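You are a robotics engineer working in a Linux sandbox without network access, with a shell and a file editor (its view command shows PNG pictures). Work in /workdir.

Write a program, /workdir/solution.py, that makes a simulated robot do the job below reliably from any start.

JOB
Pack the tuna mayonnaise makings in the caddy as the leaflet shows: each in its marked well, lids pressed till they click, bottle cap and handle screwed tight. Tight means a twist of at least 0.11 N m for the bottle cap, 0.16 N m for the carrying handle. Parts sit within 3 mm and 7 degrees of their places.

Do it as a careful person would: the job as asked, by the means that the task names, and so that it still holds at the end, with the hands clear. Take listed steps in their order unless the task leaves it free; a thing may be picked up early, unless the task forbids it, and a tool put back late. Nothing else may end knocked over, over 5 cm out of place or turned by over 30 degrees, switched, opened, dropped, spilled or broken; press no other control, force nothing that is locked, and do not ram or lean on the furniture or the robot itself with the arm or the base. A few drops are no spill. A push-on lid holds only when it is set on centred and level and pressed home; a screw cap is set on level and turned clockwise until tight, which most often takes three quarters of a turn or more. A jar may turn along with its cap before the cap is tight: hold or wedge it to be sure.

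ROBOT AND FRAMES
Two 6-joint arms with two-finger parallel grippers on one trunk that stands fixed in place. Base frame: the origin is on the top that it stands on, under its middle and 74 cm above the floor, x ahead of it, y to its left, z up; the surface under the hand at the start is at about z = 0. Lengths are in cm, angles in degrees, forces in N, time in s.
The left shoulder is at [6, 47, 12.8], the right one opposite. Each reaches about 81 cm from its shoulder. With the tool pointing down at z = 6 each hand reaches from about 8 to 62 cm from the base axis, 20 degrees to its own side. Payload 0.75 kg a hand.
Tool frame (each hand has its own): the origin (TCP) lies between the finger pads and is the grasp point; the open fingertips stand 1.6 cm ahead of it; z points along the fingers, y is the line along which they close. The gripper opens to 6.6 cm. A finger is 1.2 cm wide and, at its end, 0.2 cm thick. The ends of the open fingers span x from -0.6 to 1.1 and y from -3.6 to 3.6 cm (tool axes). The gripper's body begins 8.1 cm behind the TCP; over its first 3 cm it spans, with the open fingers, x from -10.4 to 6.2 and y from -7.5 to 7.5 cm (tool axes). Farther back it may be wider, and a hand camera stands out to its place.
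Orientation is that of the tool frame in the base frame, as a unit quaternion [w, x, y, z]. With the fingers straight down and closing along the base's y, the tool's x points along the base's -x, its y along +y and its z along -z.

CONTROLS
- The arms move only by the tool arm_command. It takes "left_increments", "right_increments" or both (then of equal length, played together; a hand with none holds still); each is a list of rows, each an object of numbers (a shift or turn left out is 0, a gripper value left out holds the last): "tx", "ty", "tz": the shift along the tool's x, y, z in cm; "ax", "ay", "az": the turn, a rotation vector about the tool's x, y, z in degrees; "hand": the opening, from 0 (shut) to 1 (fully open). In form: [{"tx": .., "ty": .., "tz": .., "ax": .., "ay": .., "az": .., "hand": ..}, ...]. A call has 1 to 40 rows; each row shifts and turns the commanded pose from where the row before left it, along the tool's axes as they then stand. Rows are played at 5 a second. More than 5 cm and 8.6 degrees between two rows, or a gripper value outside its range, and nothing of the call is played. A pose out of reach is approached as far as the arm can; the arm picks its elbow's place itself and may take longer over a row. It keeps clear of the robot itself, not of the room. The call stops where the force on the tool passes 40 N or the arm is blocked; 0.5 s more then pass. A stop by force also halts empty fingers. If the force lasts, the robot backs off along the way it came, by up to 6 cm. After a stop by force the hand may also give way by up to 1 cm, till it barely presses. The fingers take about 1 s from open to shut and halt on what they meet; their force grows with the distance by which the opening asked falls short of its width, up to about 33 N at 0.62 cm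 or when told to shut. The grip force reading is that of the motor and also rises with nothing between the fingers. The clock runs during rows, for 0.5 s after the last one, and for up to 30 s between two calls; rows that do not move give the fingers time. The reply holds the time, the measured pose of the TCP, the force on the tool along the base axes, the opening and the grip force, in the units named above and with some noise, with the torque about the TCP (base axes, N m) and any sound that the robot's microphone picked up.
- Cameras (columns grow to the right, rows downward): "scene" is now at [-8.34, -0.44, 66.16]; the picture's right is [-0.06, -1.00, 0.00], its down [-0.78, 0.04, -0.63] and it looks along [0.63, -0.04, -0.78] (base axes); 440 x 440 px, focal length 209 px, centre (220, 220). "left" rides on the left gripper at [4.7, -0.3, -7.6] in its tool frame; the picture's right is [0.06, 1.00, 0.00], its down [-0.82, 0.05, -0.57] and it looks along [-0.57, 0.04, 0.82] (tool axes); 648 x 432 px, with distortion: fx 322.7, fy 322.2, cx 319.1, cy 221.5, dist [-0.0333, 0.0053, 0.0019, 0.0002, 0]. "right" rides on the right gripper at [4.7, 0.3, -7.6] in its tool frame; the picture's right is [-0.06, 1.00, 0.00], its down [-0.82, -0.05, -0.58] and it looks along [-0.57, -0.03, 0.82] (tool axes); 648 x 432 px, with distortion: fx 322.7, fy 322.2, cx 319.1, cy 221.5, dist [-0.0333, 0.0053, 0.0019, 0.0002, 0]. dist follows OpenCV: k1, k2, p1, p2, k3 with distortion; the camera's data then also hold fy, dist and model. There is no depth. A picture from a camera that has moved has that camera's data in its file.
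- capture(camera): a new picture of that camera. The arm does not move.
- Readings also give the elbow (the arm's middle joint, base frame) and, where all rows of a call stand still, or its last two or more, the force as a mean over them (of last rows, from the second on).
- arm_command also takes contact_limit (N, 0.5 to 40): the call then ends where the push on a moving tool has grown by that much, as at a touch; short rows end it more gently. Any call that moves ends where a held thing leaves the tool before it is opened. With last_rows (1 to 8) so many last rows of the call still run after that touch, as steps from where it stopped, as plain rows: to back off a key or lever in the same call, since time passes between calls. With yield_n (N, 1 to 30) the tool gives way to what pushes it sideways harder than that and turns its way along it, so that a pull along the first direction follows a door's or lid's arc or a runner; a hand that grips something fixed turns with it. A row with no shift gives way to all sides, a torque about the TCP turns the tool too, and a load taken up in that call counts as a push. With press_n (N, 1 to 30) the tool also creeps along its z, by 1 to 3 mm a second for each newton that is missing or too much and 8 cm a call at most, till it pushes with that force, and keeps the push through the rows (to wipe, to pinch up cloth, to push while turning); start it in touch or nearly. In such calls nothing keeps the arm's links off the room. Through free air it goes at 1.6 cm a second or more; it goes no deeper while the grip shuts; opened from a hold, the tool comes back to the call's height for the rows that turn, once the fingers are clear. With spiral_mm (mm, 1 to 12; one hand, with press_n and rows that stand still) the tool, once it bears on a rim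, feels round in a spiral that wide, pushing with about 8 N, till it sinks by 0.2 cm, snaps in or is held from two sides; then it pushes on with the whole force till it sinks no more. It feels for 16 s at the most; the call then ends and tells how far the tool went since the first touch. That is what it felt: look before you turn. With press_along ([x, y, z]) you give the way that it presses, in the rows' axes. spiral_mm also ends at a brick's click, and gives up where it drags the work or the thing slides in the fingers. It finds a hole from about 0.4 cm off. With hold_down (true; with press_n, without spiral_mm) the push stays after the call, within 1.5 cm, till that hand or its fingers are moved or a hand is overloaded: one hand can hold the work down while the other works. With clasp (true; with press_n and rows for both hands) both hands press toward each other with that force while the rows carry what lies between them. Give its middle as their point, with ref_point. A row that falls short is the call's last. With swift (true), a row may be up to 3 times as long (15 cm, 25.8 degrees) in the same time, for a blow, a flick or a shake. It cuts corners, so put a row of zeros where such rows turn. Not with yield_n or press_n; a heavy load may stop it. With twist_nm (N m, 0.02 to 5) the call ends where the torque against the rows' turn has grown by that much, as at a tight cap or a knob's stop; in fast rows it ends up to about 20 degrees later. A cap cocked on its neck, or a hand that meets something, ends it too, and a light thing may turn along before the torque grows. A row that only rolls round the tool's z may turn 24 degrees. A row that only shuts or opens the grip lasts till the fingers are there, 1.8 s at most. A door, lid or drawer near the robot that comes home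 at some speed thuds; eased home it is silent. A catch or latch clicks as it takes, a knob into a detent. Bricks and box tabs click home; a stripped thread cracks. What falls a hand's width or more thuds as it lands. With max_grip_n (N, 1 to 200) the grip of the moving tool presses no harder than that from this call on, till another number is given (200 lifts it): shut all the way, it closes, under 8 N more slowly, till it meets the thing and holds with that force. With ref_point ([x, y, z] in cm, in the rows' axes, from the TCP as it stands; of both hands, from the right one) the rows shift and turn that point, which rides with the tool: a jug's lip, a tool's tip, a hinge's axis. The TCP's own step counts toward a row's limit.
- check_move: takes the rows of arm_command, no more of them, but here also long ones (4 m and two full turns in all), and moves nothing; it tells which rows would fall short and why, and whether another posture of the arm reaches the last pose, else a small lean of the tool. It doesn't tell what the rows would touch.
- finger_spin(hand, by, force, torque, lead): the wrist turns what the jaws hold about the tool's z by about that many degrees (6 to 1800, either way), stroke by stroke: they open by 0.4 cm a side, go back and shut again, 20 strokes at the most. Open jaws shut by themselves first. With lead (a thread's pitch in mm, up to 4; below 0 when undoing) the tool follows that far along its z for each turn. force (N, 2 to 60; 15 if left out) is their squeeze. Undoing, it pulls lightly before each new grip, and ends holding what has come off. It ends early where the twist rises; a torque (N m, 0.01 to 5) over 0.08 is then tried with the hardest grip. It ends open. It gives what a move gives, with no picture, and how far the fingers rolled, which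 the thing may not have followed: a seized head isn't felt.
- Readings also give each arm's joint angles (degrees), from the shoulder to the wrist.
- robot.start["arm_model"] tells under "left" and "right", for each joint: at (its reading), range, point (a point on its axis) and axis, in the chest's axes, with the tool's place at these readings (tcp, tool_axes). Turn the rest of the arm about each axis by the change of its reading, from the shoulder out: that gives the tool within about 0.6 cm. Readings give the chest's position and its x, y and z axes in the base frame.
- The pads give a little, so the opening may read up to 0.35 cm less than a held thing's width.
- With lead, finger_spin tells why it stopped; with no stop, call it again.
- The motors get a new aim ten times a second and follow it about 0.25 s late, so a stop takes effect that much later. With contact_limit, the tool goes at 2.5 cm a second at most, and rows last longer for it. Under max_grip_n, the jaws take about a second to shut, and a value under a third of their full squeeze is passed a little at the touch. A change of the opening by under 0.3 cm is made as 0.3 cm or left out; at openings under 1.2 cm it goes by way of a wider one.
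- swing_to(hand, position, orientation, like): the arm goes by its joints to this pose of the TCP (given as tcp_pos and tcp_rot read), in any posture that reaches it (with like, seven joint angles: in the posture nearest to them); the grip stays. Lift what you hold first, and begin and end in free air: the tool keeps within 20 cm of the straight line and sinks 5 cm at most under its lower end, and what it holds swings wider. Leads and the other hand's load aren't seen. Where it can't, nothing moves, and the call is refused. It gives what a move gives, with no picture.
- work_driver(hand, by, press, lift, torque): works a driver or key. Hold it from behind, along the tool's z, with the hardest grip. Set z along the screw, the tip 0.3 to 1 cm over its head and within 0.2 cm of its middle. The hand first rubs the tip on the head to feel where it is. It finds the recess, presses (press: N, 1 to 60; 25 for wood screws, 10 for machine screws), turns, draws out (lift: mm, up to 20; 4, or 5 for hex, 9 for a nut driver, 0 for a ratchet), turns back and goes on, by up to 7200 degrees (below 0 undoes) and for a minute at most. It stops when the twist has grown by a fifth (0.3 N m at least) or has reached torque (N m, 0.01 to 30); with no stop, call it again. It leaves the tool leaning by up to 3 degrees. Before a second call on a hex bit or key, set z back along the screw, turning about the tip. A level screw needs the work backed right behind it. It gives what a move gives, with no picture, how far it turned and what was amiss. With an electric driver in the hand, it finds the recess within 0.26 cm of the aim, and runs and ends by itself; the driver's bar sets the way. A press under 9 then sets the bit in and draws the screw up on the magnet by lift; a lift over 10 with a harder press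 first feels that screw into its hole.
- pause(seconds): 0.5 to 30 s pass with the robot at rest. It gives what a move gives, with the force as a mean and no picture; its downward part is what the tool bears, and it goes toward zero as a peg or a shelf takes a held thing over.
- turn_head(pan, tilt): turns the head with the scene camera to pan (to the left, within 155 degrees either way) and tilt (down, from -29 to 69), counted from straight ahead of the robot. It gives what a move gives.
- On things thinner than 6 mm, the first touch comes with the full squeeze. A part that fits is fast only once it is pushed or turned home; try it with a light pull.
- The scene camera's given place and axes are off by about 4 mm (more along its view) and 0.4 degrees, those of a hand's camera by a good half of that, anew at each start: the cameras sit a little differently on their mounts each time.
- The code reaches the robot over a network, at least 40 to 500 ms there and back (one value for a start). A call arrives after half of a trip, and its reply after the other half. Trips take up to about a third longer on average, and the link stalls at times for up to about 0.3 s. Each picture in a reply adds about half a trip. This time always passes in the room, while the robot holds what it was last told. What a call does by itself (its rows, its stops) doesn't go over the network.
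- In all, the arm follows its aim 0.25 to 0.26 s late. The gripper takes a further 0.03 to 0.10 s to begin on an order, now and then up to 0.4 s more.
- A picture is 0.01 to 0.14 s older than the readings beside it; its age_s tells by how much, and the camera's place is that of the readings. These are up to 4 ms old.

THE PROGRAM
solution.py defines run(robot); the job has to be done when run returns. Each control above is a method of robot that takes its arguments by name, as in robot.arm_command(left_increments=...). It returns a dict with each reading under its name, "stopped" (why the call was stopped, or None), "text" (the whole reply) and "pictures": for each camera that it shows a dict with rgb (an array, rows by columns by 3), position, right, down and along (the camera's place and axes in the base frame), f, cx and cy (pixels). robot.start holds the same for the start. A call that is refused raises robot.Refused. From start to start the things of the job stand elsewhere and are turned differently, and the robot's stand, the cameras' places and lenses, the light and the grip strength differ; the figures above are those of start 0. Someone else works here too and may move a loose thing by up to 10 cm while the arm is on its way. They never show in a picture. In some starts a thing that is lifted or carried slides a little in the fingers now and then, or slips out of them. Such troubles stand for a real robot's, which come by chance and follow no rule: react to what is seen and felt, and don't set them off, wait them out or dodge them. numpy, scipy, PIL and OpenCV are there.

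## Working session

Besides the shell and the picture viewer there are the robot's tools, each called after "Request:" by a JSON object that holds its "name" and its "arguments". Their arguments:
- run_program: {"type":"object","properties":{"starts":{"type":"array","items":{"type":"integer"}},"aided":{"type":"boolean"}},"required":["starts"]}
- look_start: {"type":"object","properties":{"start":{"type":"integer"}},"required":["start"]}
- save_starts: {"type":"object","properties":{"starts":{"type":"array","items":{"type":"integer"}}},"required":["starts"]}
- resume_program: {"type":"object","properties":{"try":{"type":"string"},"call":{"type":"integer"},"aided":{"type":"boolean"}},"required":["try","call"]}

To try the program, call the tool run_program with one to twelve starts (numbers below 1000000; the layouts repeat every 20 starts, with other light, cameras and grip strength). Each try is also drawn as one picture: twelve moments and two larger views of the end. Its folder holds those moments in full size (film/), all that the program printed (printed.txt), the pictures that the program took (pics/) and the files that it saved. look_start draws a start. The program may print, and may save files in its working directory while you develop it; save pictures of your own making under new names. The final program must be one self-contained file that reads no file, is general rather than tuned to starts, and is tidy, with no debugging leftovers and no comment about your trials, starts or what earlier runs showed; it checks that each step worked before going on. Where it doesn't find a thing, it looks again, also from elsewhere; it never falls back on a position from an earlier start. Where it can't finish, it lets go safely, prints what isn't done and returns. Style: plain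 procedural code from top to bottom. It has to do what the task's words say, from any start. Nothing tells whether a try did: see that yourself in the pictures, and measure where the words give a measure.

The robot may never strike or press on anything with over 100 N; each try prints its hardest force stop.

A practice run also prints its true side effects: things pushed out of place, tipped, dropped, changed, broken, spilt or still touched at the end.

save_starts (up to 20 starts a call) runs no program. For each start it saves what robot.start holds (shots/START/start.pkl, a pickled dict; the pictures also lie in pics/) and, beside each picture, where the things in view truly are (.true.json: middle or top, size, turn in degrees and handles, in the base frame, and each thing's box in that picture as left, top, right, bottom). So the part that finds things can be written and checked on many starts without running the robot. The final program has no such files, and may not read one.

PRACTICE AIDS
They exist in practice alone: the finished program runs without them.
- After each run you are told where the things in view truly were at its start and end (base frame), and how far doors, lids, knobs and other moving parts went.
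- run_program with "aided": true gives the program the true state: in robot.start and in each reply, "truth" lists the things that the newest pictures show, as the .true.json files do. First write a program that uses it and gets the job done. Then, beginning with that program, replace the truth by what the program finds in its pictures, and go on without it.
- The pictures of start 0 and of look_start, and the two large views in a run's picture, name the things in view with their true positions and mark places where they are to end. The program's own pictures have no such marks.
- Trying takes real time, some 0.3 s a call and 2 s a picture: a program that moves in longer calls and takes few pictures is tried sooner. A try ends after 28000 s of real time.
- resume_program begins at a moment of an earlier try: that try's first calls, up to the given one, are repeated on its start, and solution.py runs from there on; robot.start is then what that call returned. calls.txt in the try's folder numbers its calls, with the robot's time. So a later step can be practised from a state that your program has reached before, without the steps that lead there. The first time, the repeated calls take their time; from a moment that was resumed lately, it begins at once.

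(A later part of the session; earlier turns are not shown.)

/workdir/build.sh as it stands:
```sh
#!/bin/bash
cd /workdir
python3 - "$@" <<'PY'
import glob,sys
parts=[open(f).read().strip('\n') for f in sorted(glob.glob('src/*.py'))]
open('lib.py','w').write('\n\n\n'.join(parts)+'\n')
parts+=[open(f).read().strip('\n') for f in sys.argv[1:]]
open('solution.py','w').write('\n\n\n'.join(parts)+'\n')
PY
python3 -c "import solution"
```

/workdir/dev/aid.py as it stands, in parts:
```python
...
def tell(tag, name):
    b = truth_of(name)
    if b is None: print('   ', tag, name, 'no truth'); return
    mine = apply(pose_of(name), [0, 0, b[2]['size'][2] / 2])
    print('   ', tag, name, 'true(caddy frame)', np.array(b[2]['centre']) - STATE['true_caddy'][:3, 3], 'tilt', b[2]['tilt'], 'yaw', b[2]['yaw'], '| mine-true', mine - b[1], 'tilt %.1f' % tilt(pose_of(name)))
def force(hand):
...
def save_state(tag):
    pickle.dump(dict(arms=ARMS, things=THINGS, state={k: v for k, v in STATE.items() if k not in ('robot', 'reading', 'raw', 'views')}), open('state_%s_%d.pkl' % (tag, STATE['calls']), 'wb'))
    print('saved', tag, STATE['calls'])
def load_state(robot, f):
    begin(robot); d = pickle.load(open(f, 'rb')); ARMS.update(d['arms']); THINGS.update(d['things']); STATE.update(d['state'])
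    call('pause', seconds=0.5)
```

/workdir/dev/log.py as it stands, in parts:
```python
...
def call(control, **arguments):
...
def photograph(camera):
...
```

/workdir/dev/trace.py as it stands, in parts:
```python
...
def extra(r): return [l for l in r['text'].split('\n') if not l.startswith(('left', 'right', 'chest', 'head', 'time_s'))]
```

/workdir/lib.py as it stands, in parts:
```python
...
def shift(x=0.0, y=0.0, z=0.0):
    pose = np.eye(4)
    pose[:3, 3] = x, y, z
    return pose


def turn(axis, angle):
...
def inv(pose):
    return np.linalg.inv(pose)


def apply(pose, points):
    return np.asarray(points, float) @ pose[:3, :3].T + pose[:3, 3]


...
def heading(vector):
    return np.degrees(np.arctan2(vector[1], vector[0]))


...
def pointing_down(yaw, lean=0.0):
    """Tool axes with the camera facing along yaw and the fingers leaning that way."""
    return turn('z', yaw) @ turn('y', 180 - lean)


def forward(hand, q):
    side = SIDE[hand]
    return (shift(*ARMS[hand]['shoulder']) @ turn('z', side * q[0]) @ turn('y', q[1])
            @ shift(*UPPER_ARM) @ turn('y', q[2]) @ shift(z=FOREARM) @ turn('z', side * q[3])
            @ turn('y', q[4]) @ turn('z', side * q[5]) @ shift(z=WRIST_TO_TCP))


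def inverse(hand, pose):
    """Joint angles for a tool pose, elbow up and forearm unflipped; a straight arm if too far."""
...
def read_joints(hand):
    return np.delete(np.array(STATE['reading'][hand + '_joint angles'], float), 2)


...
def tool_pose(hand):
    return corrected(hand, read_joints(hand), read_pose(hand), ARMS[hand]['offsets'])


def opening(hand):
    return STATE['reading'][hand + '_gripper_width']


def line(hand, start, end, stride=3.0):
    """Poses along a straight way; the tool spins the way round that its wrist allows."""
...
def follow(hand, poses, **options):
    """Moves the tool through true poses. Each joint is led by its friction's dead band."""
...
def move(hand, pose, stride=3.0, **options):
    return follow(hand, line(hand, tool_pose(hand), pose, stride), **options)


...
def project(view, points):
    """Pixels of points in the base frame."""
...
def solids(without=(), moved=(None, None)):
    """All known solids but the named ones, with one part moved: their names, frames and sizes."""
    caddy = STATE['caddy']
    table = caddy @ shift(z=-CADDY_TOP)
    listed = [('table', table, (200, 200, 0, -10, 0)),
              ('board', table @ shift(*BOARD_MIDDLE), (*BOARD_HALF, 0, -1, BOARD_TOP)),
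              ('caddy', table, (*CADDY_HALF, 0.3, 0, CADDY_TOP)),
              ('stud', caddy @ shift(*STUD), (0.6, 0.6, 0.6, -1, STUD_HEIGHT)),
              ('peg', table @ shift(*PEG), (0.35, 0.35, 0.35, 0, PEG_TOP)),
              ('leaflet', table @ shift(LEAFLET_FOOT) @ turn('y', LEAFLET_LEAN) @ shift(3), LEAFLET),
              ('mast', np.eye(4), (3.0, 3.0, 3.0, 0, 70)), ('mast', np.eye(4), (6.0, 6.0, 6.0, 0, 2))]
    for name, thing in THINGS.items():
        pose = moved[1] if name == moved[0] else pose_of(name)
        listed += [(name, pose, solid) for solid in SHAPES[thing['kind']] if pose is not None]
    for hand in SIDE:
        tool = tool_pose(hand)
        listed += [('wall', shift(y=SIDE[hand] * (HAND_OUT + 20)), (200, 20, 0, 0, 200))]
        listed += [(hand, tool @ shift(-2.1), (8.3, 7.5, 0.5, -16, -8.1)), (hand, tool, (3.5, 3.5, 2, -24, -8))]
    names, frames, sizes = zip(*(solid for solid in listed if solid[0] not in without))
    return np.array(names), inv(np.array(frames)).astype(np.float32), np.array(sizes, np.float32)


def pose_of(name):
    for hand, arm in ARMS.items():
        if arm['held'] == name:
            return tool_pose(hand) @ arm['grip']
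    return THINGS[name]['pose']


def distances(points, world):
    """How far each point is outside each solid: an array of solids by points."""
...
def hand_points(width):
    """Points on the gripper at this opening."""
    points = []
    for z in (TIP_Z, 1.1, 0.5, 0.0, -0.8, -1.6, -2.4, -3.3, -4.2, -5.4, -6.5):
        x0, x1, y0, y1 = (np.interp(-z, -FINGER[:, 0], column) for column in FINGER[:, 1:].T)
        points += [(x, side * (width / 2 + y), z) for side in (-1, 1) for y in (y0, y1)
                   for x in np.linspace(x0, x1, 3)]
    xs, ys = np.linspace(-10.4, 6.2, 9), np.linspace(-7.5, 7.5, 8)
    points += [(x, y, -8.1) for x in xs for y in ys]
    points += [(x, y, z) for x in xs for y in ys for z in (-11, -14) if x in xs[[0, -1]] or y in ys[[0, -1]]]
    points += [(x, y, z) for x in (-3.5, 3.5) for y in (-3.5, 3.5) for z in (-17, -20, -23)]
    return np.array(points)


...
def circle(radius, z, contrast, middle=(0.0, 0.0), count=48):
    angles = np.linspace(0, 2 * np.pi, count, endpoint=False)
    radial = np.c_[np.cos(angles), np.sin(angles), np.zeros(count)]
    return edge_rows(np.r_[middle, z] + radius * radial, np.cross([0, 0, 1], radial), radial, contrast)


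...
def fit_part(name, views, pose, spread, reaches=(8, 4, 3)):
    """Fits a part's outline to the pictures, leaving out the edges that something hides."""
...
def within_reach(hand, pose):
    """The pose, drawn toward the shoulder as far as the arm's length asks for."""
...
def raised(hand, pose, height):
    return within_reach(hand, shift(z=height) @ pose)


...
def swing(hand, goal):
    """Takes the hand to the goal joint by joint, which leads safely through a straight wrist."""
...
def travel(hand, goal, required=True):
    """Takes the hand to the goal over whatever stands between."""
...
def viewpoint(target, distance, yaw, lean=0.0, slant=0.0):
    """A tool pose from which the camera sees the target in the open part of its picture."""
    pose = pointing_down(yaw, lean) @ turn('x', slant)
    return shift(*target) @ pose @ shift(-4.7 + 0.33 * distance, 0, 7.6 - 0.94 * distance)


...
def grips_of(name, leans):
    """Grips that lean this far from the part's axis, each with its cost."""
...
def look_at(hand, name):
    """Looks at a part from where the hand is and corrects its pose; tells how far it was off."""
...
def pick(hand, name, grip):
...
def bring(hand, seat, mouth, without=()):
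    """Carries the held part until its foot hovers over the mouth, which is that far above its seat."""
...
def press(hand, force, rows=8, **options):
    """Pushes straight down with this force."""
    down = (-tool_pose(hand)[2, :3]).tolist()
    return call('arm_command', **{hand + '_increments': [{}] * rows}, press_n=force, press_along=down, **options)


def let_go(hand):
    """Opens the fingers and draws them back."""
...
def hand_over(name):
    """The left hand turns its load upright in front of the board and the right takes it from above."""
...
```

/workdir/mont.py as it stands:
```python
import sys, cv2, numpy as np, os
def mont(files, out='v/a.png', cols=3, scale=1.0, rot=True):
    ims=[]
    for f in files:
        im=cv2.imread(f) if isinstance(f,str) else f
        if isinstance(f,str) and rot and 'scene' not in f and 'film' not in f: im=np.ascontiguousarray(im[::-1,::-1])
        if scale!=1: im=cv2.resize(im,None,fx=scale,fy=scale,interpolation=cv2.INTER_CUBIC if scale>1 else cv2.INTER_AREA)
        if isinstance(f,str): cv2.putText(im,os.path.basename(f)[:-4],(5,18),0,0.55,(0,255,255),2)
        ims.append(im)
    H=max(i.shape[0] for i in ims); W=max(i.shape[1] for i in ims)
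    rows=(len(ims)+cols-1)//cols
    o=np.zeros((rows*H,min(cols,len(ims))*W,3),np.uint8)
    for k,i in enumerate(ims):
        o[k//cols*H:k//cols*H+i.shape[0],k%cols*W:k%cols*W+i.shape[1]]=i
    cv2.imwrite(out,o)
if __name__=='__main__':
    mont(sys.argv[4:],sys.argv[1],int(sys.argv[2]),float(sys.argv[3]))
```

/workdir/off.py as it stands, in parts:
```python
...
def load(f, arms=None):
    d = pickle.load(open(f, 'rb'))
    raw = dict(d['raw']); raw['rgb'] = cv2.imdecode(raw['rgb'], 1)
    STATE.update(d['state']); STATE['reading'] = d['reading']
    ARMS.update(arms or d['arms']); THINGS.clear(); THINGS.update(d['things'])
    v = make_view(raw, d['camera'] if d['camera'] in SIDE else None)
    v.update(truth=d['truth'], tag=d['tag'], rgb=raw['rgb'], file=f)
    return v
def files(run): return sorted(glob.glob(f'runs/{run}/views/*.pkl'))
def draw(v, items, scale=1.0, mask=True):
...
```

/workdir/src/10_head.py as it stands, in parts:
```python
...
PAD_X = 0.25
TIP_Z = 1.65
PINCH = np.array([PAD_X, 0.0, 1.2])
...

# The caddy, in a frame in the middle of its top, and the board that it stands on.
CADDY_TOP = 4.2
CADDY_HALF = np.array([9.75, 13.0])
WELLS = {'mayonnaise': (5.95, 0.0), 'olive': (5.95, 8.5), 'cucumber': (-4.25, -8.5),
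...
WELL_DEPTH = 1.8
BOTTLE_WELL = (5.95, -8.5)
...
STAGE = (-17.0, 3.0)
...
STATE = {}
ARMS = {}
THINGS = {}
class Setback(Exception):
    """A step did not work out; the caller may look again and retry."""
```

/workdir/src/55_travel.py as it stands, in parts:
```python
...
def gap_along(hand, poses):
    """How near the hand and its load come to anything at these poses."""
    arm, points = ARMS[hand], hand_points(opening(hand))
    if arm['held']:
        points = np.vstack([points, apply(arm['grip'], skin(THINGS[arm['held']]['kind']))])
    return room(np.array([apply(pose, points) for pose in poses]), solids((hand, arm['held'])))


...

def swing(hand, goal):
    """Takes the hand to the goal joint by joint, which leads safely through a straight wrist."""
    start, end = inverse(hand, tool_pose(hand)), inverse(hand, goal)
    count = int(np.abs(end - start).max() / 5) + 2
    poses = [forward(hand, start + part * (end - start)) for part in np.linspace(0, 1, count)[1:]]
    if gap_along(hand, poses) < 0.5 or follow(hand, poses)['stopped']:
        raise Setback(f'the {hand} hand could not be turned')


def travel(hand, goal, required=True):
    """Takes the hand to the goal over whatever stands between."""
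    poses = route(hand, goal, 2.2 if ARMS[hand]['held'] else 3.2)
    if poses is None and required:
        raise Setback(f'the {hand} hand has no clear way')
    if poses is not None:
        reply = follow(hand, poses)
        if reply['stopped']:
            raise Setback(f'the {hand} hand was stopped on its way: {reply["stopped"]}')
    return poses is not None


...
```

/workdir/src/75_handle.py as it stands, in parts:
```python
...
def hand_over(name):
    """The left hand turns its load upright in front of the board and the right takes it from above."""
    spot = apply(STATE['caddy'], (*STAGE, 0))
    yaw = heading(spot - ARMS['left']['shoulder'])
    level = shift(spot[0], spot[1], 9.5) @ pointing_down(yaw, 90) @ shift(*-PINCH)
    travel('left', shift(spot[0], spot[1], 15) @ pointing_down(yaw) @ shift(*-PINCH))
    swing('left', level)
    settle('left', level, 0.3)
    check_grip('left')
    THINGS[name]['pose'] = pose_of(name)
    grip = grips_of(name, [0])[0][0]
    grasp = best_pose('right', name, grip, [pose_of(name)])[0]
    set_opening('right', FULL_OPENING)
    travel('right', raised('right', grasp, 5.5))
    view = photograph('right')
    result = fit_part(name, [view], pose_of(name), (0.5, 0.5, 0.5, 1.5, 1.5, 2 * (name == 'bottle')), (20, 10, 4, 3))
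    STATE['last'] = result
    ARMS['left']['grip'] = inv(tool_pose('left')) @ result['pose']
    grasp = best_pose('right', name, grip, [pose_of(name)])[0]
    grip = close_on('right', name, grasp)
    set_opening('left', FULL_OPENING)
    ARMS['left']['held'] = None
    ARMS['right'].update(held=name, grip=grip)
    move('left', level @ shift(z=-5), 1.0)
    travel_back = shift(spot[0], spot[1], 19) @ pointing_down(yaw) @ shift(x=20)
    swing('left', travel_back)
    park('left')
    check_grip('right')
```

```bash
cd /workdir && head -75 runs/011_start0/printed.txt | sed 's/true(caddy frame)//' | cut -c1-200
```

```text
lid 3 left tuna lean 0 ease 8.98
    [181] look 102 0.89 lid 3  [12.55 29.6  -2.4 ] tilt 0 yaw 176.0 | mine-true [ 0.04 -0.01  0.05] tilt 0.1
    [188] closed left lid 3 5.52 [-0.05 -0.11  0.05  0.2  -0.38 -0.02] q [29.4 23.5 96.5 -2.6 59.   6.3]
    [190] grip 88 0.88 lid 3  [12.25 29.6   0.2 ] tilt 0 yaw 176.0 | mine-true [-0.    0.01  0.09] tilt 0.3
    [192] grip 82 0.82 lid 3  [-3.95  0.2   7.8 ] tilt 2 yaw 130.0 | mine-true [-0.02 -0.01  0.01] tilt 1.0
    caddy 118 0.98 [-0.01 -0.   -0.02 -0.01  0.   -0.02]
    [195] hover lid 3  [-4.25  0.1   4.2 ] tilt 1 yaw 130.0 | mine-true [-0.02 -0.05  0.01] tilt 0.4
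    down lid 3  [-4.35  0.2   3.5 ] tilt 1 yaw 130.0 | mine-true [-0.01 -0.02  0.02] tilt 0.1
    [197] press 6 F [ 0.94 -1.56  5.36] tcp [-4.14 -0.34  4.15]
    pressed lid 3  [-4.25 -0.1   2.9 ] tilt 1 yaw 130.0 | mine-true [0.01 0.02 0.02] tilt 0.9
    after [ 1.48 -2.    7.89]
    let go [ 0.3   0.05 -4.93 -0.01  1.14 -0.08]
    [201] look 96 0.85 lid 3  [-4.25  0.    2.9 ] tilt 0 yaw 128.0 | mine-true [ 0.03 -0.01  0.03] tilt 0.8
    [206] press 10 F [ 0.59 -1.6   8.59] tcp [-4.08 -0.56  5.11]
    pushed lid 3  [-4.15 -0.1   2.9 ] tilt 0 yaw 128.0 | mine-true [-0.07  0.09  0.03] tilt 0.8
    [207] press 16 F [ 0.29 -1.16 15.74] tcp [-4.07 -0.59  5.1 ]
    pushed lid 3  [-4.15 -0.2   2.9 ] tilt 0 yaw 128.0 | mine-true [-0.07  0.19  0.03] tilt 0.8
   [208] heard: snap
    [208] press 22 F [-1.62  2.99 22.17] tcp [-4.12 -0.57  5.01]
    pushed lid 3  [-4.25 -0.2   2.8 ] tilt 0 yaw 128.0 | mine-true [0.03 0.19 0.13] tilt 0.8
lid 2 right cucumber lean 0 ease 8.97
    [213] look 98 0.87 lid 2  [ 10.15 -34.6   -2.4 ] tilt 0 yaw 66.0 | mine-true [-0.2  -0.16 -0.18] tilt 0.1
    [219] closed right lid 2 5.49 [ 0.02 -0.13  0.1   0.01  0.22  0.44] q [ 13.4  13.2 112.9   2.6  52.8  -0.2]
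    [221] grip 82 0.82 lid 2  [ 10.05 -34.8    0.5 ] tilt 0 yaw 66.0 | mine-true [-0.18 -0.13 -0.14] tilt 0.1
    [223] grip 69 0.69 lid 2  [-4.15 -8.8   7.8 ] tilt 2 yaw 110.0 | mine-true [ 0.01 -0.05  0.07] tilt 1.3
    caddy 143 0.99 [-0.04 -0.03 -0.01  0.   -0.    0.06]
    [227] hover lid 2  [-4.25 -8.6   4.  ] tilt 0 yaw 110.0 | mine-true [-0.08  0.02  0.06] tilt 0.2
    down lid 2  [-4.15 -8.5   3.  ] tilt 4 yaw 111.0 | mine-true [-0.09 -0.02  0.02] tilt 0.1
    [229] press 6 F [-0.71 -0.18  7.14] tcp [-4.15 -8.35  3.97]
    pressed lid 2  [-4.15 -8.5   2.9 ] tilt 0 yaw 112.0 | mine-true [-0.07  0.06 -0.01] tilt 0.3
    after [-0.68  0.12  8.38]
    let go [ 0.25 -0.16 -5.35 -0.12  0.91  0.47]
    [233] look 103 0.90 lid 2  [-4.15 -8.5   2.9 ] tilt 0 yaw 114.0 | mine-true [ 0.01 -0.04  0.02] tilt 0.2
    [236] press 10 F [-1.16 -0.88 10.19] tcp [-3.95 -8.13  5.09]
    pushed lid 2  [-4.15 -8.5   2.9 ] tilt 0 yaw 114.0 | mine-true [ 0.01 -0.04  0.02] tilt 0.2
    [237] press 16 F [-2.04 -2.44 16.18] tcp [-3.94 -8.08  5.08]
    pushed lid 2  [-4.05 -8.4   2.9 ] tilt 0 yaw 114.0 | mine-true [-0.09 -0.14  0.02] tilt 0.2
   [238] heard: snap
    [238] press 22 F [-3.91 -5.14 22.7 ] tcp [-3.95 -8.09  4.98]
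    pushed lid 2  [-4.15 -8.4   2.8 ] tilt 0 yaw 114.0 | mine-true [ 0.01 -0.14  0.12] tilt 0.2
lid 1 right mayonnaise lean 0 ease 8.93
    [242] look 102 0.90 lid 1  [  8.25 -19.    -2.4 ] tilt 0 yaw -90.0 | mine-true [-0.09 -0.09 -0.13] tilt 0.1
    [246] closed right lid 1 5.46 [ 0.06  0.02  0.3   0.02  0.28 -0.32] q [ 35.6  21.1 100.4   2.4  57.2 -22.5]
    [248] grip 86 0.88 lid 1  [  8.25 -19.1    0.5 ] tilt 0 yaw -90.0 | mine-true [-0.05 -0.05 -0.13] tilt 0.6
    [250] grip 66 0.67 lid 1  [ 5.85 -0.2   8.2 ] tilt 0 yaw -99.0 | mine-true [ 0.01 -0.01 -0.04] tilt 0.1
    caddy 80 0.96 [-0.   -0.07 -0.03 -0.    0.01 -0.09]
    [260] hover lid 1  [6.05 0.   4.  ] tilt 0 yaw -100.0 | mine-true [-0.09 -0.08  0.01] tilt 0.2
    down lid 1  [5.95 0.   3.1 ] tilt 1 yaw -99.0 | mine-true [-0.05 -0.06  0.03] tilt 0.2
    [262] press 6 F [1.13 1.35 6.62] tcp [6.1  0.2  3.84]
    pressed lid 1  [6.05 0.   2.9 ] tilt 0 yaw -98.0 | mine-true [-0.08  0.05 -0.06] tilt 0.7
    after [-0.91 -1.67  5.98]
    let go [ 0.19  0.06 -5.36  0.03  0.76  0.11]
    [266] look 99 0.87 lid 1  [6.05 0.   2.9 ] tilt 0 yaw -98.0 | mine-true [-0.04 -0.03 -0.03] tilt 0.7
    [272] press 10 F [-0.48 -0.12  8.93] tcp [6.41 0.44 5.06]
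    pushed lid 1  [6.05 0.1  2.9 ] tilt 0 yaw -98.0 | mine-true [-0.04 -0.13 -0.03] tilt 0.7
    [273] press 16 F [-0.62 -0.5  15.89] tcp [6.42 0.46 5.06]
    pushed lid 1  [6.05 0.2  2.9 ] tilt 0 yaw -98.0 | mine-true [-0.04 -0.23 -0.03] tilt 0.7
   [274] heard: snap
    [274] press 22 F [-3.72 -4.89 21.52] tcp [6.34 0.41 4.96]
    pushed lid 1  [6.05 0.1  2.8 ] tilt 0 yaw -98.0 | mine-true [-0.04 -0.13  0.07] tilt 0.7
lid 5 right tomato lean 0 ease 8.97
    [278] look 101 0.89 lid 5  [ 10.45 -26.2   -2.4 ] tilt 0 yaw -180.0 | mine-true [-0.16 -0.11 -0.17] tilt 0.1
    [285] closed right lid 5 5.49 [ 0.03  0.15 -0.01 -0.49 -0.11  0.11] q [ 25.2  17.8 105.3   3.2  55.5  -2.9]
    [287] grip 83 0.83 lid 5  [ 10.55 -26.4    0.4 ] tilt 1 yaw 180.0 | mine-true [-0.19 -0.08 -0.15] tilt 0.9
    [289] grip 73 0.73 lid 5  [-4.35  8.2   7.7 ] tilt 1 yaw -140.0 | mine-true [0.07 0.06 0.12] tilt 0.8
    caddy 65 1.00 [ 0.08  0.04  0.03  0.   -0.    0.  ]
    [292] hover lid 5  [-4.35  8.6   4.2 ] tilt 2 yaw -140.0 | mine-true [ 0.12 -0.05  0.06] tilt 0.2
    down lid 5  [-4.25  8.7   3.4 ] tilt 2 yaw -140.0 | mine-true [ 0.08 -0.01  0.08] tilt 0.3
    [294] press 6 F [3.2  7.85 4.96] tcp [-4.11  9.04  4.5 ]
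    pressed lid 5  [-4.15  8.8   3.2 ] tilt 8 yaw -142.0 | mine-true [ 0.01  0.04 -0.01] tilt 1.4
    after [2.49 6.63 6.46]
    let go [ 0.37 -0.04 -5.39 -0.03  0.57  0.12]
    [298] look 102 0.89 lid 5  [-4.25  8.6   2.9 ] tilt 0 yaw -141.0 | mine-true [0.07 0.03 0.03] tilt 1.4
    [302] press 10 F [2.06 5.67 6.7 ] tcp [-4.2   8.86  5.2 ]
    pushed lid 5  [-4.15  8.7   2.9 ] tilt 0 yaw -141.0 | mine-true [-0.03 -0.07  0.03] tilt 1.4
```

```bash
cd /workdir && cat > dev/t6.py <<'E'
def azimuth(hand, name):
    h = {'bottle': 8.5, 'handle': 13}[name]; c = apply(pose_of(name), [0, 0, h / 2])
    travel(hand, within_reach(hand, viewpoint(c, 23, heading(c - ARMS[hand]['shoulder']), 5))); v = photograph(hand)
    rs = [fit_part(name, [v], shift(*c) @ turn('z', az) @ turn('y', 90 if name == 'bottle' else 86) @ shift(z=-h / 2), (.1, .5, .5, 6, 2, 0), (12, 6, 3)) for az in range(0, 360, 12)]
    THINGS[name]['pose'] = max(rs, key=lambda r: r['agree'])['pose']
def mom(hand): return STATE['reading'][hand + '_moment']
def run(robot):
    load_state(robot, '/workdir/runs/011_start0/state_lids_335.pkl')
    STATE['tag'] = 'bottle'
    azimuth('left', 'bottle')
    pick('left', 'bottle', grips_of('bottle', [90])[0][0])
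    hand_over('bottle')
    hand = 'right'
    seat = bring(hand, STATE['caddy'] @ shift(*BOTTLE_WELL, -WELL_DEPTH), WELL_DEPTH)
    move(hand, shift(z=0.2) @ seat @ inv(ARMS[hand]['grip']), 0.3); tell('down', 'bottle')
    press(hand, 6); let_go(hand); look_at(hand, 'bottle')
    save_state('bottle'); STATE['tag'] = 'cap'
    pick(hand, 'cap', grips_of('cap', [0])[0][0])
    seat = bring(hand, pose_of('bottle') @ shift(z=7.5), 1.0, ('bottle',))
    move(hand, shift(z=0.7) @ seat @ inv(ARMS[hand]['grip']), 0.3); tell('down', 'cap')
    press(hand, 5); save_state('capset')
    for k in range(4):
        r = call('finger_spin', hand=hand, by=180, force=15, torque=0.25, lead=2.5)
        print(extra(r), mom(hand), opening(hand), read_joints(hand)); photograph(hand); tell('spun', 'cap'); tell('spun', 'bottle')
    THINGS['cap']['pose'] = pose_of('cap'); ARMS[hand]['held'] = None
    move(hand, raised(hand, tool_pose(hand), 5), 1.0); look_at(hand, 'cap')
    save_state('cap')
E
./build.sh dev/log.py dev/aid.py dev/trace.py dev/t6.py
```

```text
(no output)
```

Request:
{"name": "resume_program", "arguments": {"try": "011_start0", "call": 335, "aided": true}}

```text
start 0: the program crashed; ended at 619 s after 29 calls; force stops 0; side effects: caddy bottle is still touched; picture: runs/012_start0/film.png
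truly, at the start (base frame, cm): red tomato pot middle [32.0, 16.0, 3.6], turned -90.0 degrees; yellow tuna pot middle [30.6, -39.3, 3.6], turned -165.0 degrees; green cucumber pot middle [35.1, 32.9, 3.6], turned 34.0 degrees; purple olive pot middle [29.5, -24.5, 3.6], turned 103.0 degrees; blue mayonnaise pot middle [40.0, 16.0, 3.6], turned -90.0 degrees; lemon juice bottle middle [58.0, 31.2, 2.1], turned -55.0 degrees; pot lid middle [40.0, -22.0, 1.8], turned -90.0 degrees; pot lid middle [41.9, -37.6, 1.8], turned 66.0 degrees; pot lid middle [44.3, 26.6, 1.8], turned 176.0 degrees; pot lid middle [48.2, 11.1, 1.8], turned -132.0 degrees; pot lid middle [42.2, -29.2, 1.8], turned -180.0 degrees; bottle cap middle [46.7, -17.8, 2.1], turned 120.0 degrees; carrying handle middle [47.8, -8.0, 2.3], turned -60.0 degrees; wooden caddy middle [31.7, -3.0, 3.4], turned -90.0 degrees; makings board middle [36.0, -3.0, 1.4], turned -90.0 degrees; caddy leaflet middle [63.0, -3.0, 13.3], turned -90.0 degrees
truly, at the end (base frame, cm): red tomato pot middle [27.5, 5.6, 4.8], turned -101.0 degrees; yellow tuna pot middle [27.5, -2.9, 4.8], turned -120.0 degrees; green cucumber pot middle [27.6, -11.4, 4.8], turned -9.0 degrees; purple olive pot middle [37.7, 5.5, 4.8], turned 120.0 degrees; lemon juice bottle middle [14.6, 0.7, 11.7], turned -171.0 degrees; pot lid middle [37.7, -3.1, 7.0], turned -98.0 degrees; pot lid middle [27.6, -11.4, 7.0], turned 114.0 degrees; pot lid middle [27.5, -2.9, 7.0], turned 128.0 degrees; pot lid middle [37.7, 5.5, 7.0], turned -107.0 degrees; pot lid middle [27.5, 5.6, 7.0], turned -141.0 degrees; bottle cap middle [46.7, -17.8, 2.1], turned 120.0 degrees; carrying handle middle [47.8, -8.0, 2.2], turned -60.0 degrees; wooden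 caddy middle [31.8, -3.0, 3.4], turned -90.0 degrees; makings board middle [36.0, -3.0, 1.4], turned -90.0 degrees
    [341] look 108 0.66 bottle true(caddy frame) [26.25 34.2  -2.1 ] tilt 90 yaw -55.0 | mine-true [ 0.01 -0.06  0.07] tilt 90.2
    [345] closed left bottle 4.05 [ 0.04  0.08  0.44 -0.27  0.13  0.2 ] q [19.9 42.5 63.7 -3.4 74.5 55.2]
    [347] grip 66 0.58 bottle true(caddy frame) [26.05 34.3   0.3 ] tilt 91 yaw -56.0 | mine-true [ 0.07  0.07 -0.08] tilt 92.5
    [351] grip 69 0.59 bottle true(caddy frame) [-17.15   3.7    7.5 ] tilt 1 yaw -171.0 | mine-true [ 0.07 -0.09  0.08] tilt 0.3
    [362] closed right bottle 3.99 [-0.21  0.02  0.03  0.09  0.    0.04] q [ 79.   26.4  71.    3.5  80.5 -18.3]
Traceback (most recent call last):
  File "solution.py", line 1088, in run
    hand_over('bottle')
    ~~~~~~~~~^^^^^^^^^^
  File "solution.py", line 984, in hand_over
    swing('left', travel_back)
    ~~~~~^^^^^^^^^^^^^^^^^^^^^
  File "solution.py", line 673, in swing
    raise Setback(f'the {hand} hand could not be turned')
<run_path>.Setback: the left hand could not be turned
```

```bash
cd /workdir && python3 - <<'E'
p='/workdir/src/75_handle.py'; s=open(p).read()
s=s.replace("""    travel('left', shift(spot[0], spot[1], 15) @ pointing_down(yaw) @ shift(*-PINCH))
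""","""    upright = shift(spot[0], spot[1], 15) @ pointing_down(yaw) @ shift(*-PINCH)
    travel('left', upright)
""")
s=s.replace("""    travel_back = shift(spot[0], spot[1], 19) @ pointing_down(yaw) @ shift(x=20)
    swing('left', travel_back)
""","""    travel('right', shift(3, -17, 1) @ grasp)
    swing('left', upright @ shift(x=5))
""")
open(p,'w').write(s)
E
./build.sh dev/log.py dev/aid.py dev/trace.py dev/t6.py
```

```text
(no output)
```

Request:
{"name": "resume_program", "arguments": {"try": "011_start0", "call": 335, "aided": true}}

```text
start 0: the program crashed; ended at 626 s after 36 calls; force stops 0; side effects: caddy bottle is still touched; picture: runs/013_start0/film.png
truly, at the start (base frame, cm): red tomato pot middle [32.0, 16.0, 3.6], turned -90.0 degrees; yellow tuna pot middle [30.6, -39.3, 3.6], turned -165.0 degrees; green cucumber pot middle [35.1, 32.9, 3.6], turned 34.0 degrees; purple olive pot middle [29.5, -24.5, 3.6], turned 103.0 degrees; blue mayonnaise pot middle [40.0, 16.0, 3.6], turned -90.0 degrees; lemon juice bottle middle [58.0, 31.2, 2.1], turned -55.0 degrees; pot lid middle [40.0, -22.0, 1.8], turned -90.0 degrees; pot lid middle [41.9, -37.6, 1.8], turned 66.0 degrees; pot lid middle [44.3, 26.6, 1.8], turned 176.0 degrees; pot lid middle [48.2, 11.1, 1.8], turned -132.0 degrees; pot lid middle [42.2, -29.2, 1.8], turned -180.0 degrees; bottle cap middle [46.7, -17.8, 2.1], turned 120.0 degrees; carrying handle middle [47.8, -8.0, 2.3], turned -60.0 degrees; wooden caddy middle [31.7, -3.0, 3.4], turned -90.0 degrees; makings board middle [36.0, -3.0, 1.4], turned -90.0 degrees; caddy leaflet middle [63.0, -3.0, 13.3], turned -90.0 degrees
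truly, at the end (base frame, cm): red tomato pot middle [27.5, 5.6, 4.8], turned -101.0 degrees; yellow tuna pot middle [27.5, -2.9, 4.8], turned -120.0 degrees; green cucumber pot middle [27.6, -11.4, 4.8], turned -9.0 degrees; purple olive pot middle [37.7, 5.5, 4.8], turned 120.0 degrees; blue mayonnaise pot middle [37.7, -3.1, 4.8], turned -109.0 degrees; lemon juice bottle middle [17.6, -16.9, 12.8], turned -170.0 degrees; pot lid middle [37.7, -3.1, 7.0], turned -98.0 degrees; pot lid middle [27.6, -11.4, 7.0], turned 114.0 degrees; pot lid middle [27.5, -2.9, 7.0], turned 128.0 degrees; pot lid middle [37.7, 5.5, 7.0], turned -107.0 degrees; pot lid middle [27.5, 5.6, 7.0], turned -141.0 degrees; bottle cap middle [46.7, -17.8, 2.1], turned 120.0 degrees; carrying handle middle [47.8, -8.0, 2.2], turned -60.0 degrees; wooden caddy middle [31.8, -3.0, 3.4], turned -90.0 degrees; makings board middle [36.0, -3.0, 1.4], turned -90.0 degrees
    [341] look 108 0.66 bottle true(caddy frame) [26.25 34.2  -2.1 ] tilt 90 yaw -55.0 | mine-true [ 0.01 -0.    0.03] tilt 90.3
    [350] closed left bottle 4.05 [-0.11 -0.1  -0.3   0.39  0.16  0.16] q [19.6 42.  63.2 -2.7 74.7 54.8]
    [352] grip 83 0.63 bottle true(caddy frame) [26.05 34.4   0.3 ] tilt 90 yaw -55.0 | mine-true [ 0.14  0.11 -0.11] tilt 89.6
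    [356] grip 86 0.65 bottle true(caddy frame) [-17.05   3.     7.3 ] tilt 1 yaw -171.0 | mine-true [ 0.03 -0.15  0.11] tilt 0.8
    [368] closed right bottle 3.99 [-0.1   0.01  0.07  0.02  0.16  0.37] q [ 78.6  25.5  72.8   3.7  80.6 -18.8]
Traceback (most recent call last):
  File "solution.py", line 1089, in run
    hand_over('bottle')
    ~~~~~~~~~^^^^^^^^^^
  File "solution.py", line 985, in hand_over
    swing('left', upright @ shift(x=5))
    ~~~~~^^^^^^^^^^^^^^^^^^^^^^^^^^^^^^
  File "solution.py", line 673, in swing
    raise Setback(f'the {hand} hand could not be turned')
<run_path>.Setback: the left hand could not be turned
```

```bash
cd /workdir && cat runs/013_start0/printed.txt | sed 's/true(caddy frame)//' | cut -c1-400 | head -16; python3 - <<'E'
from off import *
F=files('013_start0')
ims=[draw(load(f),[]) for f in F[1:13]]
mont(ims,'v/a.png',3,0.9)
E
```

```text
    [341] look 108 0.66 bottle  [26.25 34.2  -2.1 ] tilt 90 yaw -55.0 | mine-true [ 0.01 -0.    0.03] tilt 90.3
    [350] closed left bottle 4.05 [-0.11 -0.1  -0.3   0.39  0.16  0.16] q [19.6 42.  63.2 -2.7 74.7 54.8]
    [352] grip 83 0.63 bottle  [26.05 34.4   0.3 ] tilt 90 yaw -55.0 | mine-true [ 0.14  0.11 -0.11] tilt 89.6
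    [356] grip 86 0.65 bottle  [-17.05   3.     7.3 ] tilt 1 yaw -171.0 | mine-true [ 0.03 -0.15  0.11] tilt 0.8
    [368] closed right bottle 3.99 [-0.1   0.01  0.07  0.02  0.16  0.37] q [ 78.6  25.5  72.8   3.7  80.6 -18.8]
Traceback (most recent call last):
  File "solution.py", line 1089, in run
    hand_over('bottle')
    ~~~~~~~~~^^^^^^^^^^
  File "solution.py", line 985, in hand_over
    swing('left', upright @ shift(x=5))
    ~~~~~^^^^^^^^^^^^^^^^^^^^^^^^^^^^^^
```

View /workdir/v/a.png

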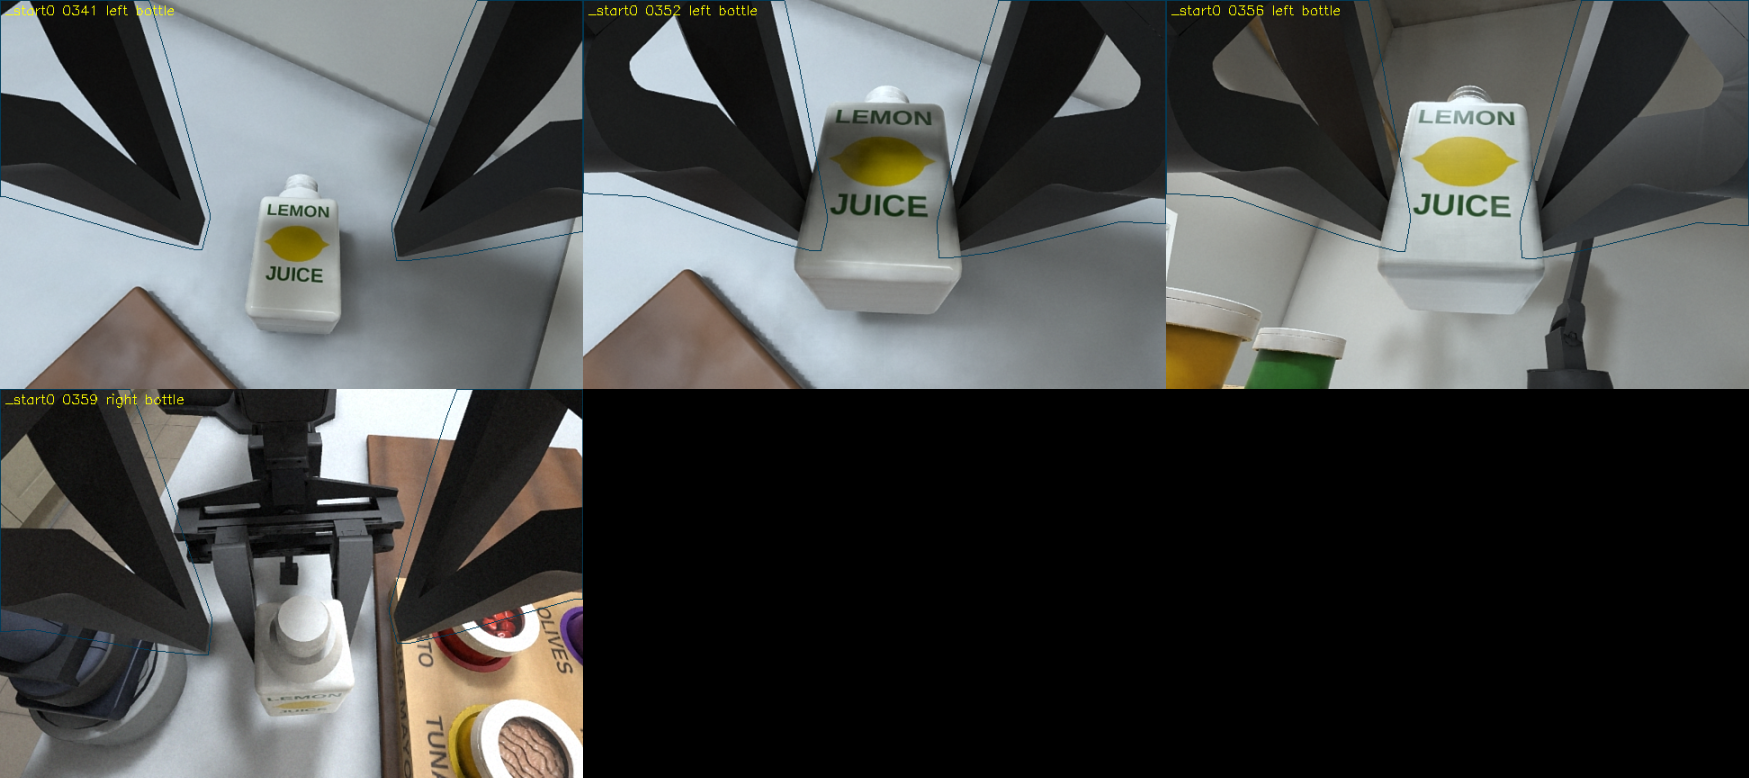

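```bash
cd /workdir && python3 - <<'E'
p='/workdir/src/10_head.py'; s=open(p).read()
s=s.replace("\n\n# The caddy, in","""
# Boxes round the gripper's body: its rail, the camera, the bracket and the wrist (x from, x to,
# half width, z from, z to).
BODY = [(-3.4, 3.4, 7.5, -11.5, -7.8), (3.4, 6.2, 1.4, -10.0, -6.6), (-10.4, -3.4, 2.8, -14.0, -7.8),
        (-4.0, 4.0, 3.8, -24.0, -11.5)]

# The caddy, in""")
open(p,'w').write(s)
p='/workdir/src/45_world.py'; s=open(p).read()
a=s.index("    xs, ys = np.linspace(-10.4"); b=s.index("    return np.array(points)")
s=s[:a]+"""    for x0, x1, half, z0, z1 in BODY:
        xs, ys, zs = (np.linspace(a, b, 2 + int((b - a) / 2.3)) for a, b in ((x0, x1), (-half, half), (z0, z1)))
        points += [(x, y, z) for x in xs for y in ys for z in zs if x in (x0, x1) or abs(y) == half or z == z1]
"""+s[b:]
s=s.replace("""        listed += [(hand, tool @ shift(-2.1), (8.3, 7.5, 0.5, -16, -8.1)), (hand, tool, (3.5, 3.5, 2, -24, -8))]
""","""        listed += [(hand, tool @ shift((x0 + x1) / 2), ((x1 - x0) / 2, half, 0, z0, z1)) for x0, x1, half, z0, z1 in BODY]
        listed += [(hand, tool @ shift(PAD_X, side * (opening(hand) / 2 + half)), (wide, half, 0, z0, z1))
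                   for side in (-1, 1) for wide, half, z0, z1 in ((1.0, 0.45, -0.5, TIP_Z), (2.3, 1.3, -7.8, -0.5))]
""")
open(p,'w').write(s)
E
./build.sh; python3 - <<'E'
from off import *
v=load(files('013_start0')[-1]); T=tool_pose('left')
im=np.ascontiguousarray(cv2.resize(cv2.convertScaleAbs(v['rgb'][:,:,::-1],alpha=1.8),None,fx=2,fy=2))
for (x0,x1,h,z0,z1),col in zip(BODY,[(0,255,255),(0,0,255),(0,255,0),(255,0,0)]):
    C=np.array([(x,y,z) for x in (x0,x1) for y in (-h,h) for z in (z0,z1)]); px=(project(v,apply(T,C))*2).astype(int)
    for i in range(8):
        for j in range(i):
            if (C[i]!=C[j]).sum()==1: cv2.line(im,tuple(px[i]),tuple(px[j]),col,1)
for p in project(v,apply(T,hand_points(opening('left'))[:132]))*2: cv2.circle(im,tuple(p.astype(int)),2,(255,0,255),-1)
cv2.imwrite('v/a.png',im[::-1,::-1][:700,250:1050]); print(len(hand_points(5)))
import lib
STATE['caddy']=C=STATE['caddy']; spot=apply(C,(*STAGE,0)); yaw=heading(spot-ARMS['left']['shoulder'])
a=shift(spot[0],spot[1],9.5)@pointing_down(yaw,90)@shift(*-PINCH)@shift(z=-5); b=shift(spot[0],spot[1],15)@pointing_down(yaw)@shift(*-PINCH)@shift(x=5)
qa,qb=inverse('left',a),inverse('left',b); print(qa,qb)
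W=solids(('left','right','bottle'))
for t in np.linspace(0,1,8):
    P=forward('left',qa+t*(qb-qa)); d=distances(apply(P,hand_points(6.6)),W).min(1); print(P[:3,3],W[0][d.argmin()],d.min())
E
```

```text
412
[ 79.64  19.41 148.67  -0.   -78.07  -0.  ] [79.64 14.98 82.74 -0.   82.28  0.  ]
[13.51  5.85  9.75] table 3.5500007
[14.27  1.69  7.  ] caddy 2.0624106
[14.79 -1.17  5.33] caddy 1.3725985
[15.07 -2.67  4.87] caddy 1.54618
[15.09 -2.78  5.71] caddy 2.8498542
[14.86 -1.56  7.9 ] mast 3.8451176
[14.42  0.89 11.42] mast 3.847066
[13.77  4.43 16.2 ] mast 3.8827758
```

View /workdir/v/a.png

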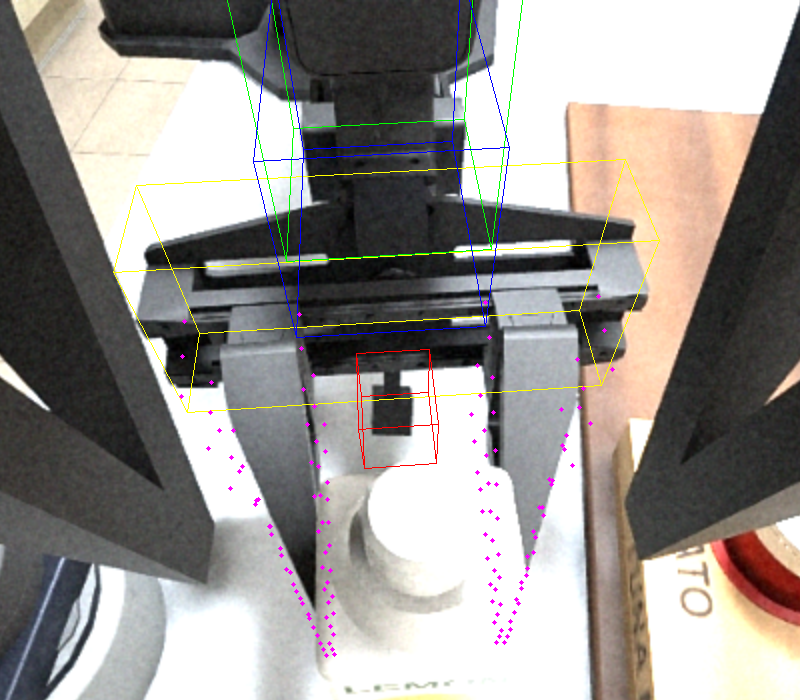

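```bash
cd /workdir && python3 - <<'E'
p='/workdir/src/55_travel.py'; s=open(p).read()
a=s.index("def swing"); b=s.index("def travel")
s=s[:a]+'''def swing(hand, start, goal):
    """Pitches the hand between two poses in its arm's plane, which leads safely through a straight wrist."""
    poses = line(hand, start, goal)
    if gap_along(hand, poses) < 0.5 or follow(hand, poses)['stopped']:
        raise Setback(f'the {hand} hand could not be turned')


'''+s[b:]
open(p,'w').write(s)
p='/workdir/src/75_handle.py'; s=open(p).read()
s=s.replace("swing('left', level)","swing('left', upright, level)").replace("swing('left', upright @ shift(x=5))","swing('left', level @ shift(z=-5), upright @ shift(x=5))")
s=s.replace("shift(spot[0], spot[1], 15)","shift(spot[0], spot[1], 12)")
open(p,'w').write(s)
E
./build.sh dev/log.py dev/aid.py dev/trace.py dev/t6.py
```

```text
(no output)
```

Request:
{"name": "resume_program", "arguments": {"try": "011_start0", "call": 335, "aided": true}}

```text
start 0: the program crashed; ended at 619 s after 31 calls; force stops 0; side effects: caddy bottle is still touched; picture: runs/014_start0/film.png
truly, at the start (base frame, cm): red tomato pot middle [32.0, 16.0, 3.6], turned -90.0 degrees; yellow tuna pot middle [30.6, -39.3, 3.6], turned -165.0 degrees; green cucumber pot middle [35.1, 32.9, 3.6], turned 34.0 degrees; purple olive pot middle [29.5, -24.5, 3.6], turned 103.0 degrees; blue mayonnaise pot middle [40.0, 16.0, 3.6], turned -90.0 degrees; lemon juice bottle middle [58.0, 31.2, 2.1], turned -55.0 degrees; pot lid middle [40.0, -22.0, 1.8], turned -90.0 degrees; pot lid middle [41.9, -37.6, 1.8], turned 66.0 degrees; pot lid middle [44.3, 26.6, 1.8], turned 176.0 degrees; pot lid middle [48.2, 11.1, 1.8], turned -132.0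 degrees; pot lid middle [42.2, -29.2, 1.8], turned -180.0 degrees; bottle cap middle [46.7, -17.8, 2.1], turned 120.0 degrees; carrying handle middle [47.8, -8.0, 2.3], turned -60.0 degrees; wooden caddy middle [31.7, -3.0, 3.4], turned -90.0 degrees; makings board middle [36.0, -3.0, 1.4], turned -90.0 degrees; caddy leaflet middle [63.0, -3.0, 13.3], turned -90.0 degrees
truly, at the end (base frame, cm): red tomato pot middle [27.5, 5.6, 4.8], turned -101.0 degrees; yellow tuna pot middle [27.5, -2.9, 4.8], turned -120.0 degrees; green cucumber pot middle [27.6, -11.4, 4.8], turned -9.0 degrees; purple olive pot middle [37.7, 5.5, 4.8], turned 120.0 degrees; blue mayonnaise pot middle [37.7, -3.1, 4.8], turned -109.0 degrees; lemon juice bottle middle [17.3, -16.4, 13.0], turned -171.0 degrees; pot lid middle [37.7, -3.1, 7.0], turned -98.0 degrees; pot lid middle [27.6, -11.4, 7.0], turned 114.0 degrees; pot lid middle [27.5, -2.9, 7.0], turned 128.0 degrees; pot lid middle [37.7, 5.5, 7.0], turned -107.0 degrees; pot lid middle [27.5, 5.6, 7.0], turned -141.0 degrees; bottle cap middle [46.7, -17.8, 2.1], turned 120.0 degrees; carrying handle middle [47.8, -8.0, 2.2], turned -60.0 degrees; wooden caddy middle [31.8, -3.0, 3.4], turned -90.0 degrees; makings board middle [36.0, -3.0, 1.4], turned -90.0 degrees
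    [341] look 101 0.62 bottle true(caddy frame) [26.25 34.2  -2.1 ] tilt 90 yaw -55.0 | mine-true [0.03 0.   0.01] tilt 90.1
    [345] closed left bottle 4.05 [ 0.03  0.05  0.39 -0.2  -0.21  0.42] q [19.8 42.  64.6 -3.3 73.4 55. ]
    [347] grip 71 0.61 bottle true(caddy frame) [26.05 34.3   0.4 ] tilt 91 yaw -56.0 | mine-true [ 0.03  0.11 -0.13] tilt 92.3
    [351] grip 72 0.61 bottle true(caddy frame) [-17.25   3.7    7.4 ] tilt 1 yaw -171.0 | mine-true [ 0.06 -0.18  0.1 ] tilt 0.2
    [363] closed right bottle 3.99 [-0.07  0.02  0.18  0.25  0.   -0.02] q [ 79.   25.9  72.2   3.7  79.7 -18.6]
Traceback (most recent call last):
  File "solution.py", line 1092, in run
    hand_over('bottle')
    ~~~~~~~~~^^^^^^^^^^
  File "solution.py", line 988, in hand_over
    swing('left', level @ shift(z=-5), upright @ shift(x=5))
    ~~~~~^^^^^^^^^^^^^^^^^^^^^^^^^^^^^^^^^^^^^^^^^^^^^^^^^^^
  File "solution.py", line 676, in swing
    raise Setback(f'the {hand} hand could not be turned')
<run_path>.Setback: the left hand could not be turned
```

```bash
cd /workdir && cat runs/014_start0/printed.txt | sed 's/true(caddy frame)//' | cut -c1-400 | head -22
```

```text
    [341] look 101 0.62 bottle  [26.25 34.2  -2.1 ] tilt 90 yaw -55.0 | mine-true [0.03 0.   0.01] tilt 90.1
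    [345] closed left bottle 4.05 [ 0.03  0.05  0.39 -0.2  -0.21  0.42] q [19.8 42.  64.6 -3.3 73.4 55. ]
    [347] grip 71 0.61 bottle  [26.05 34.3   0.4 ] tilt 91 yaw -56.0 | mine-true [ 0.03  0.11 -0.13] tilt 92.3
    [351] grip 72 0.61 bottle  [-17.25   3.7    7.4 ] tilt 1 yaw -171.0 | mine-true [ 0.06 -0.18  0.1 ] tilt 0.2
    [363] closed right bottle 3.99 [-0.07  0.02  0.18  0.25  0.   -0.02] q [ 79.   25.9  72.2   3.7  79.7 -18.6]
Traceback (most recent call last):
  File "solution.py", line 1092, in run
    hand_over('bottle')
    ~~~~~~~~~^^^^^^^^^^
  File "solution.py", line 988, in hand_over
    swing('left', level @ shift(z=-5), upright @ shift(x=5))
    ~~~~~^^^^^^^^^^^^^^^^^^^^^^^^^^^^^^^^^^^^^^^^^^^^^^^^^^^
  File "solution.py", line 676, in swing
    raise Setback(f'the {hand} hand could not be turned')
<run_path>.Setback: the left hand could not be turned
```

```bash
cd /workdir && sed -i "s/shift(3, -17, 1) @ grasp/shift(8, -22, 1) @ grasp/; s/upright @ shift(x=5))/upright @ shift(x=8))/" src/75_handle.py && ./build.sh dev/log.py dev/aid.py dev/trace.py dev/t6.py
```

```text
(no output)
```

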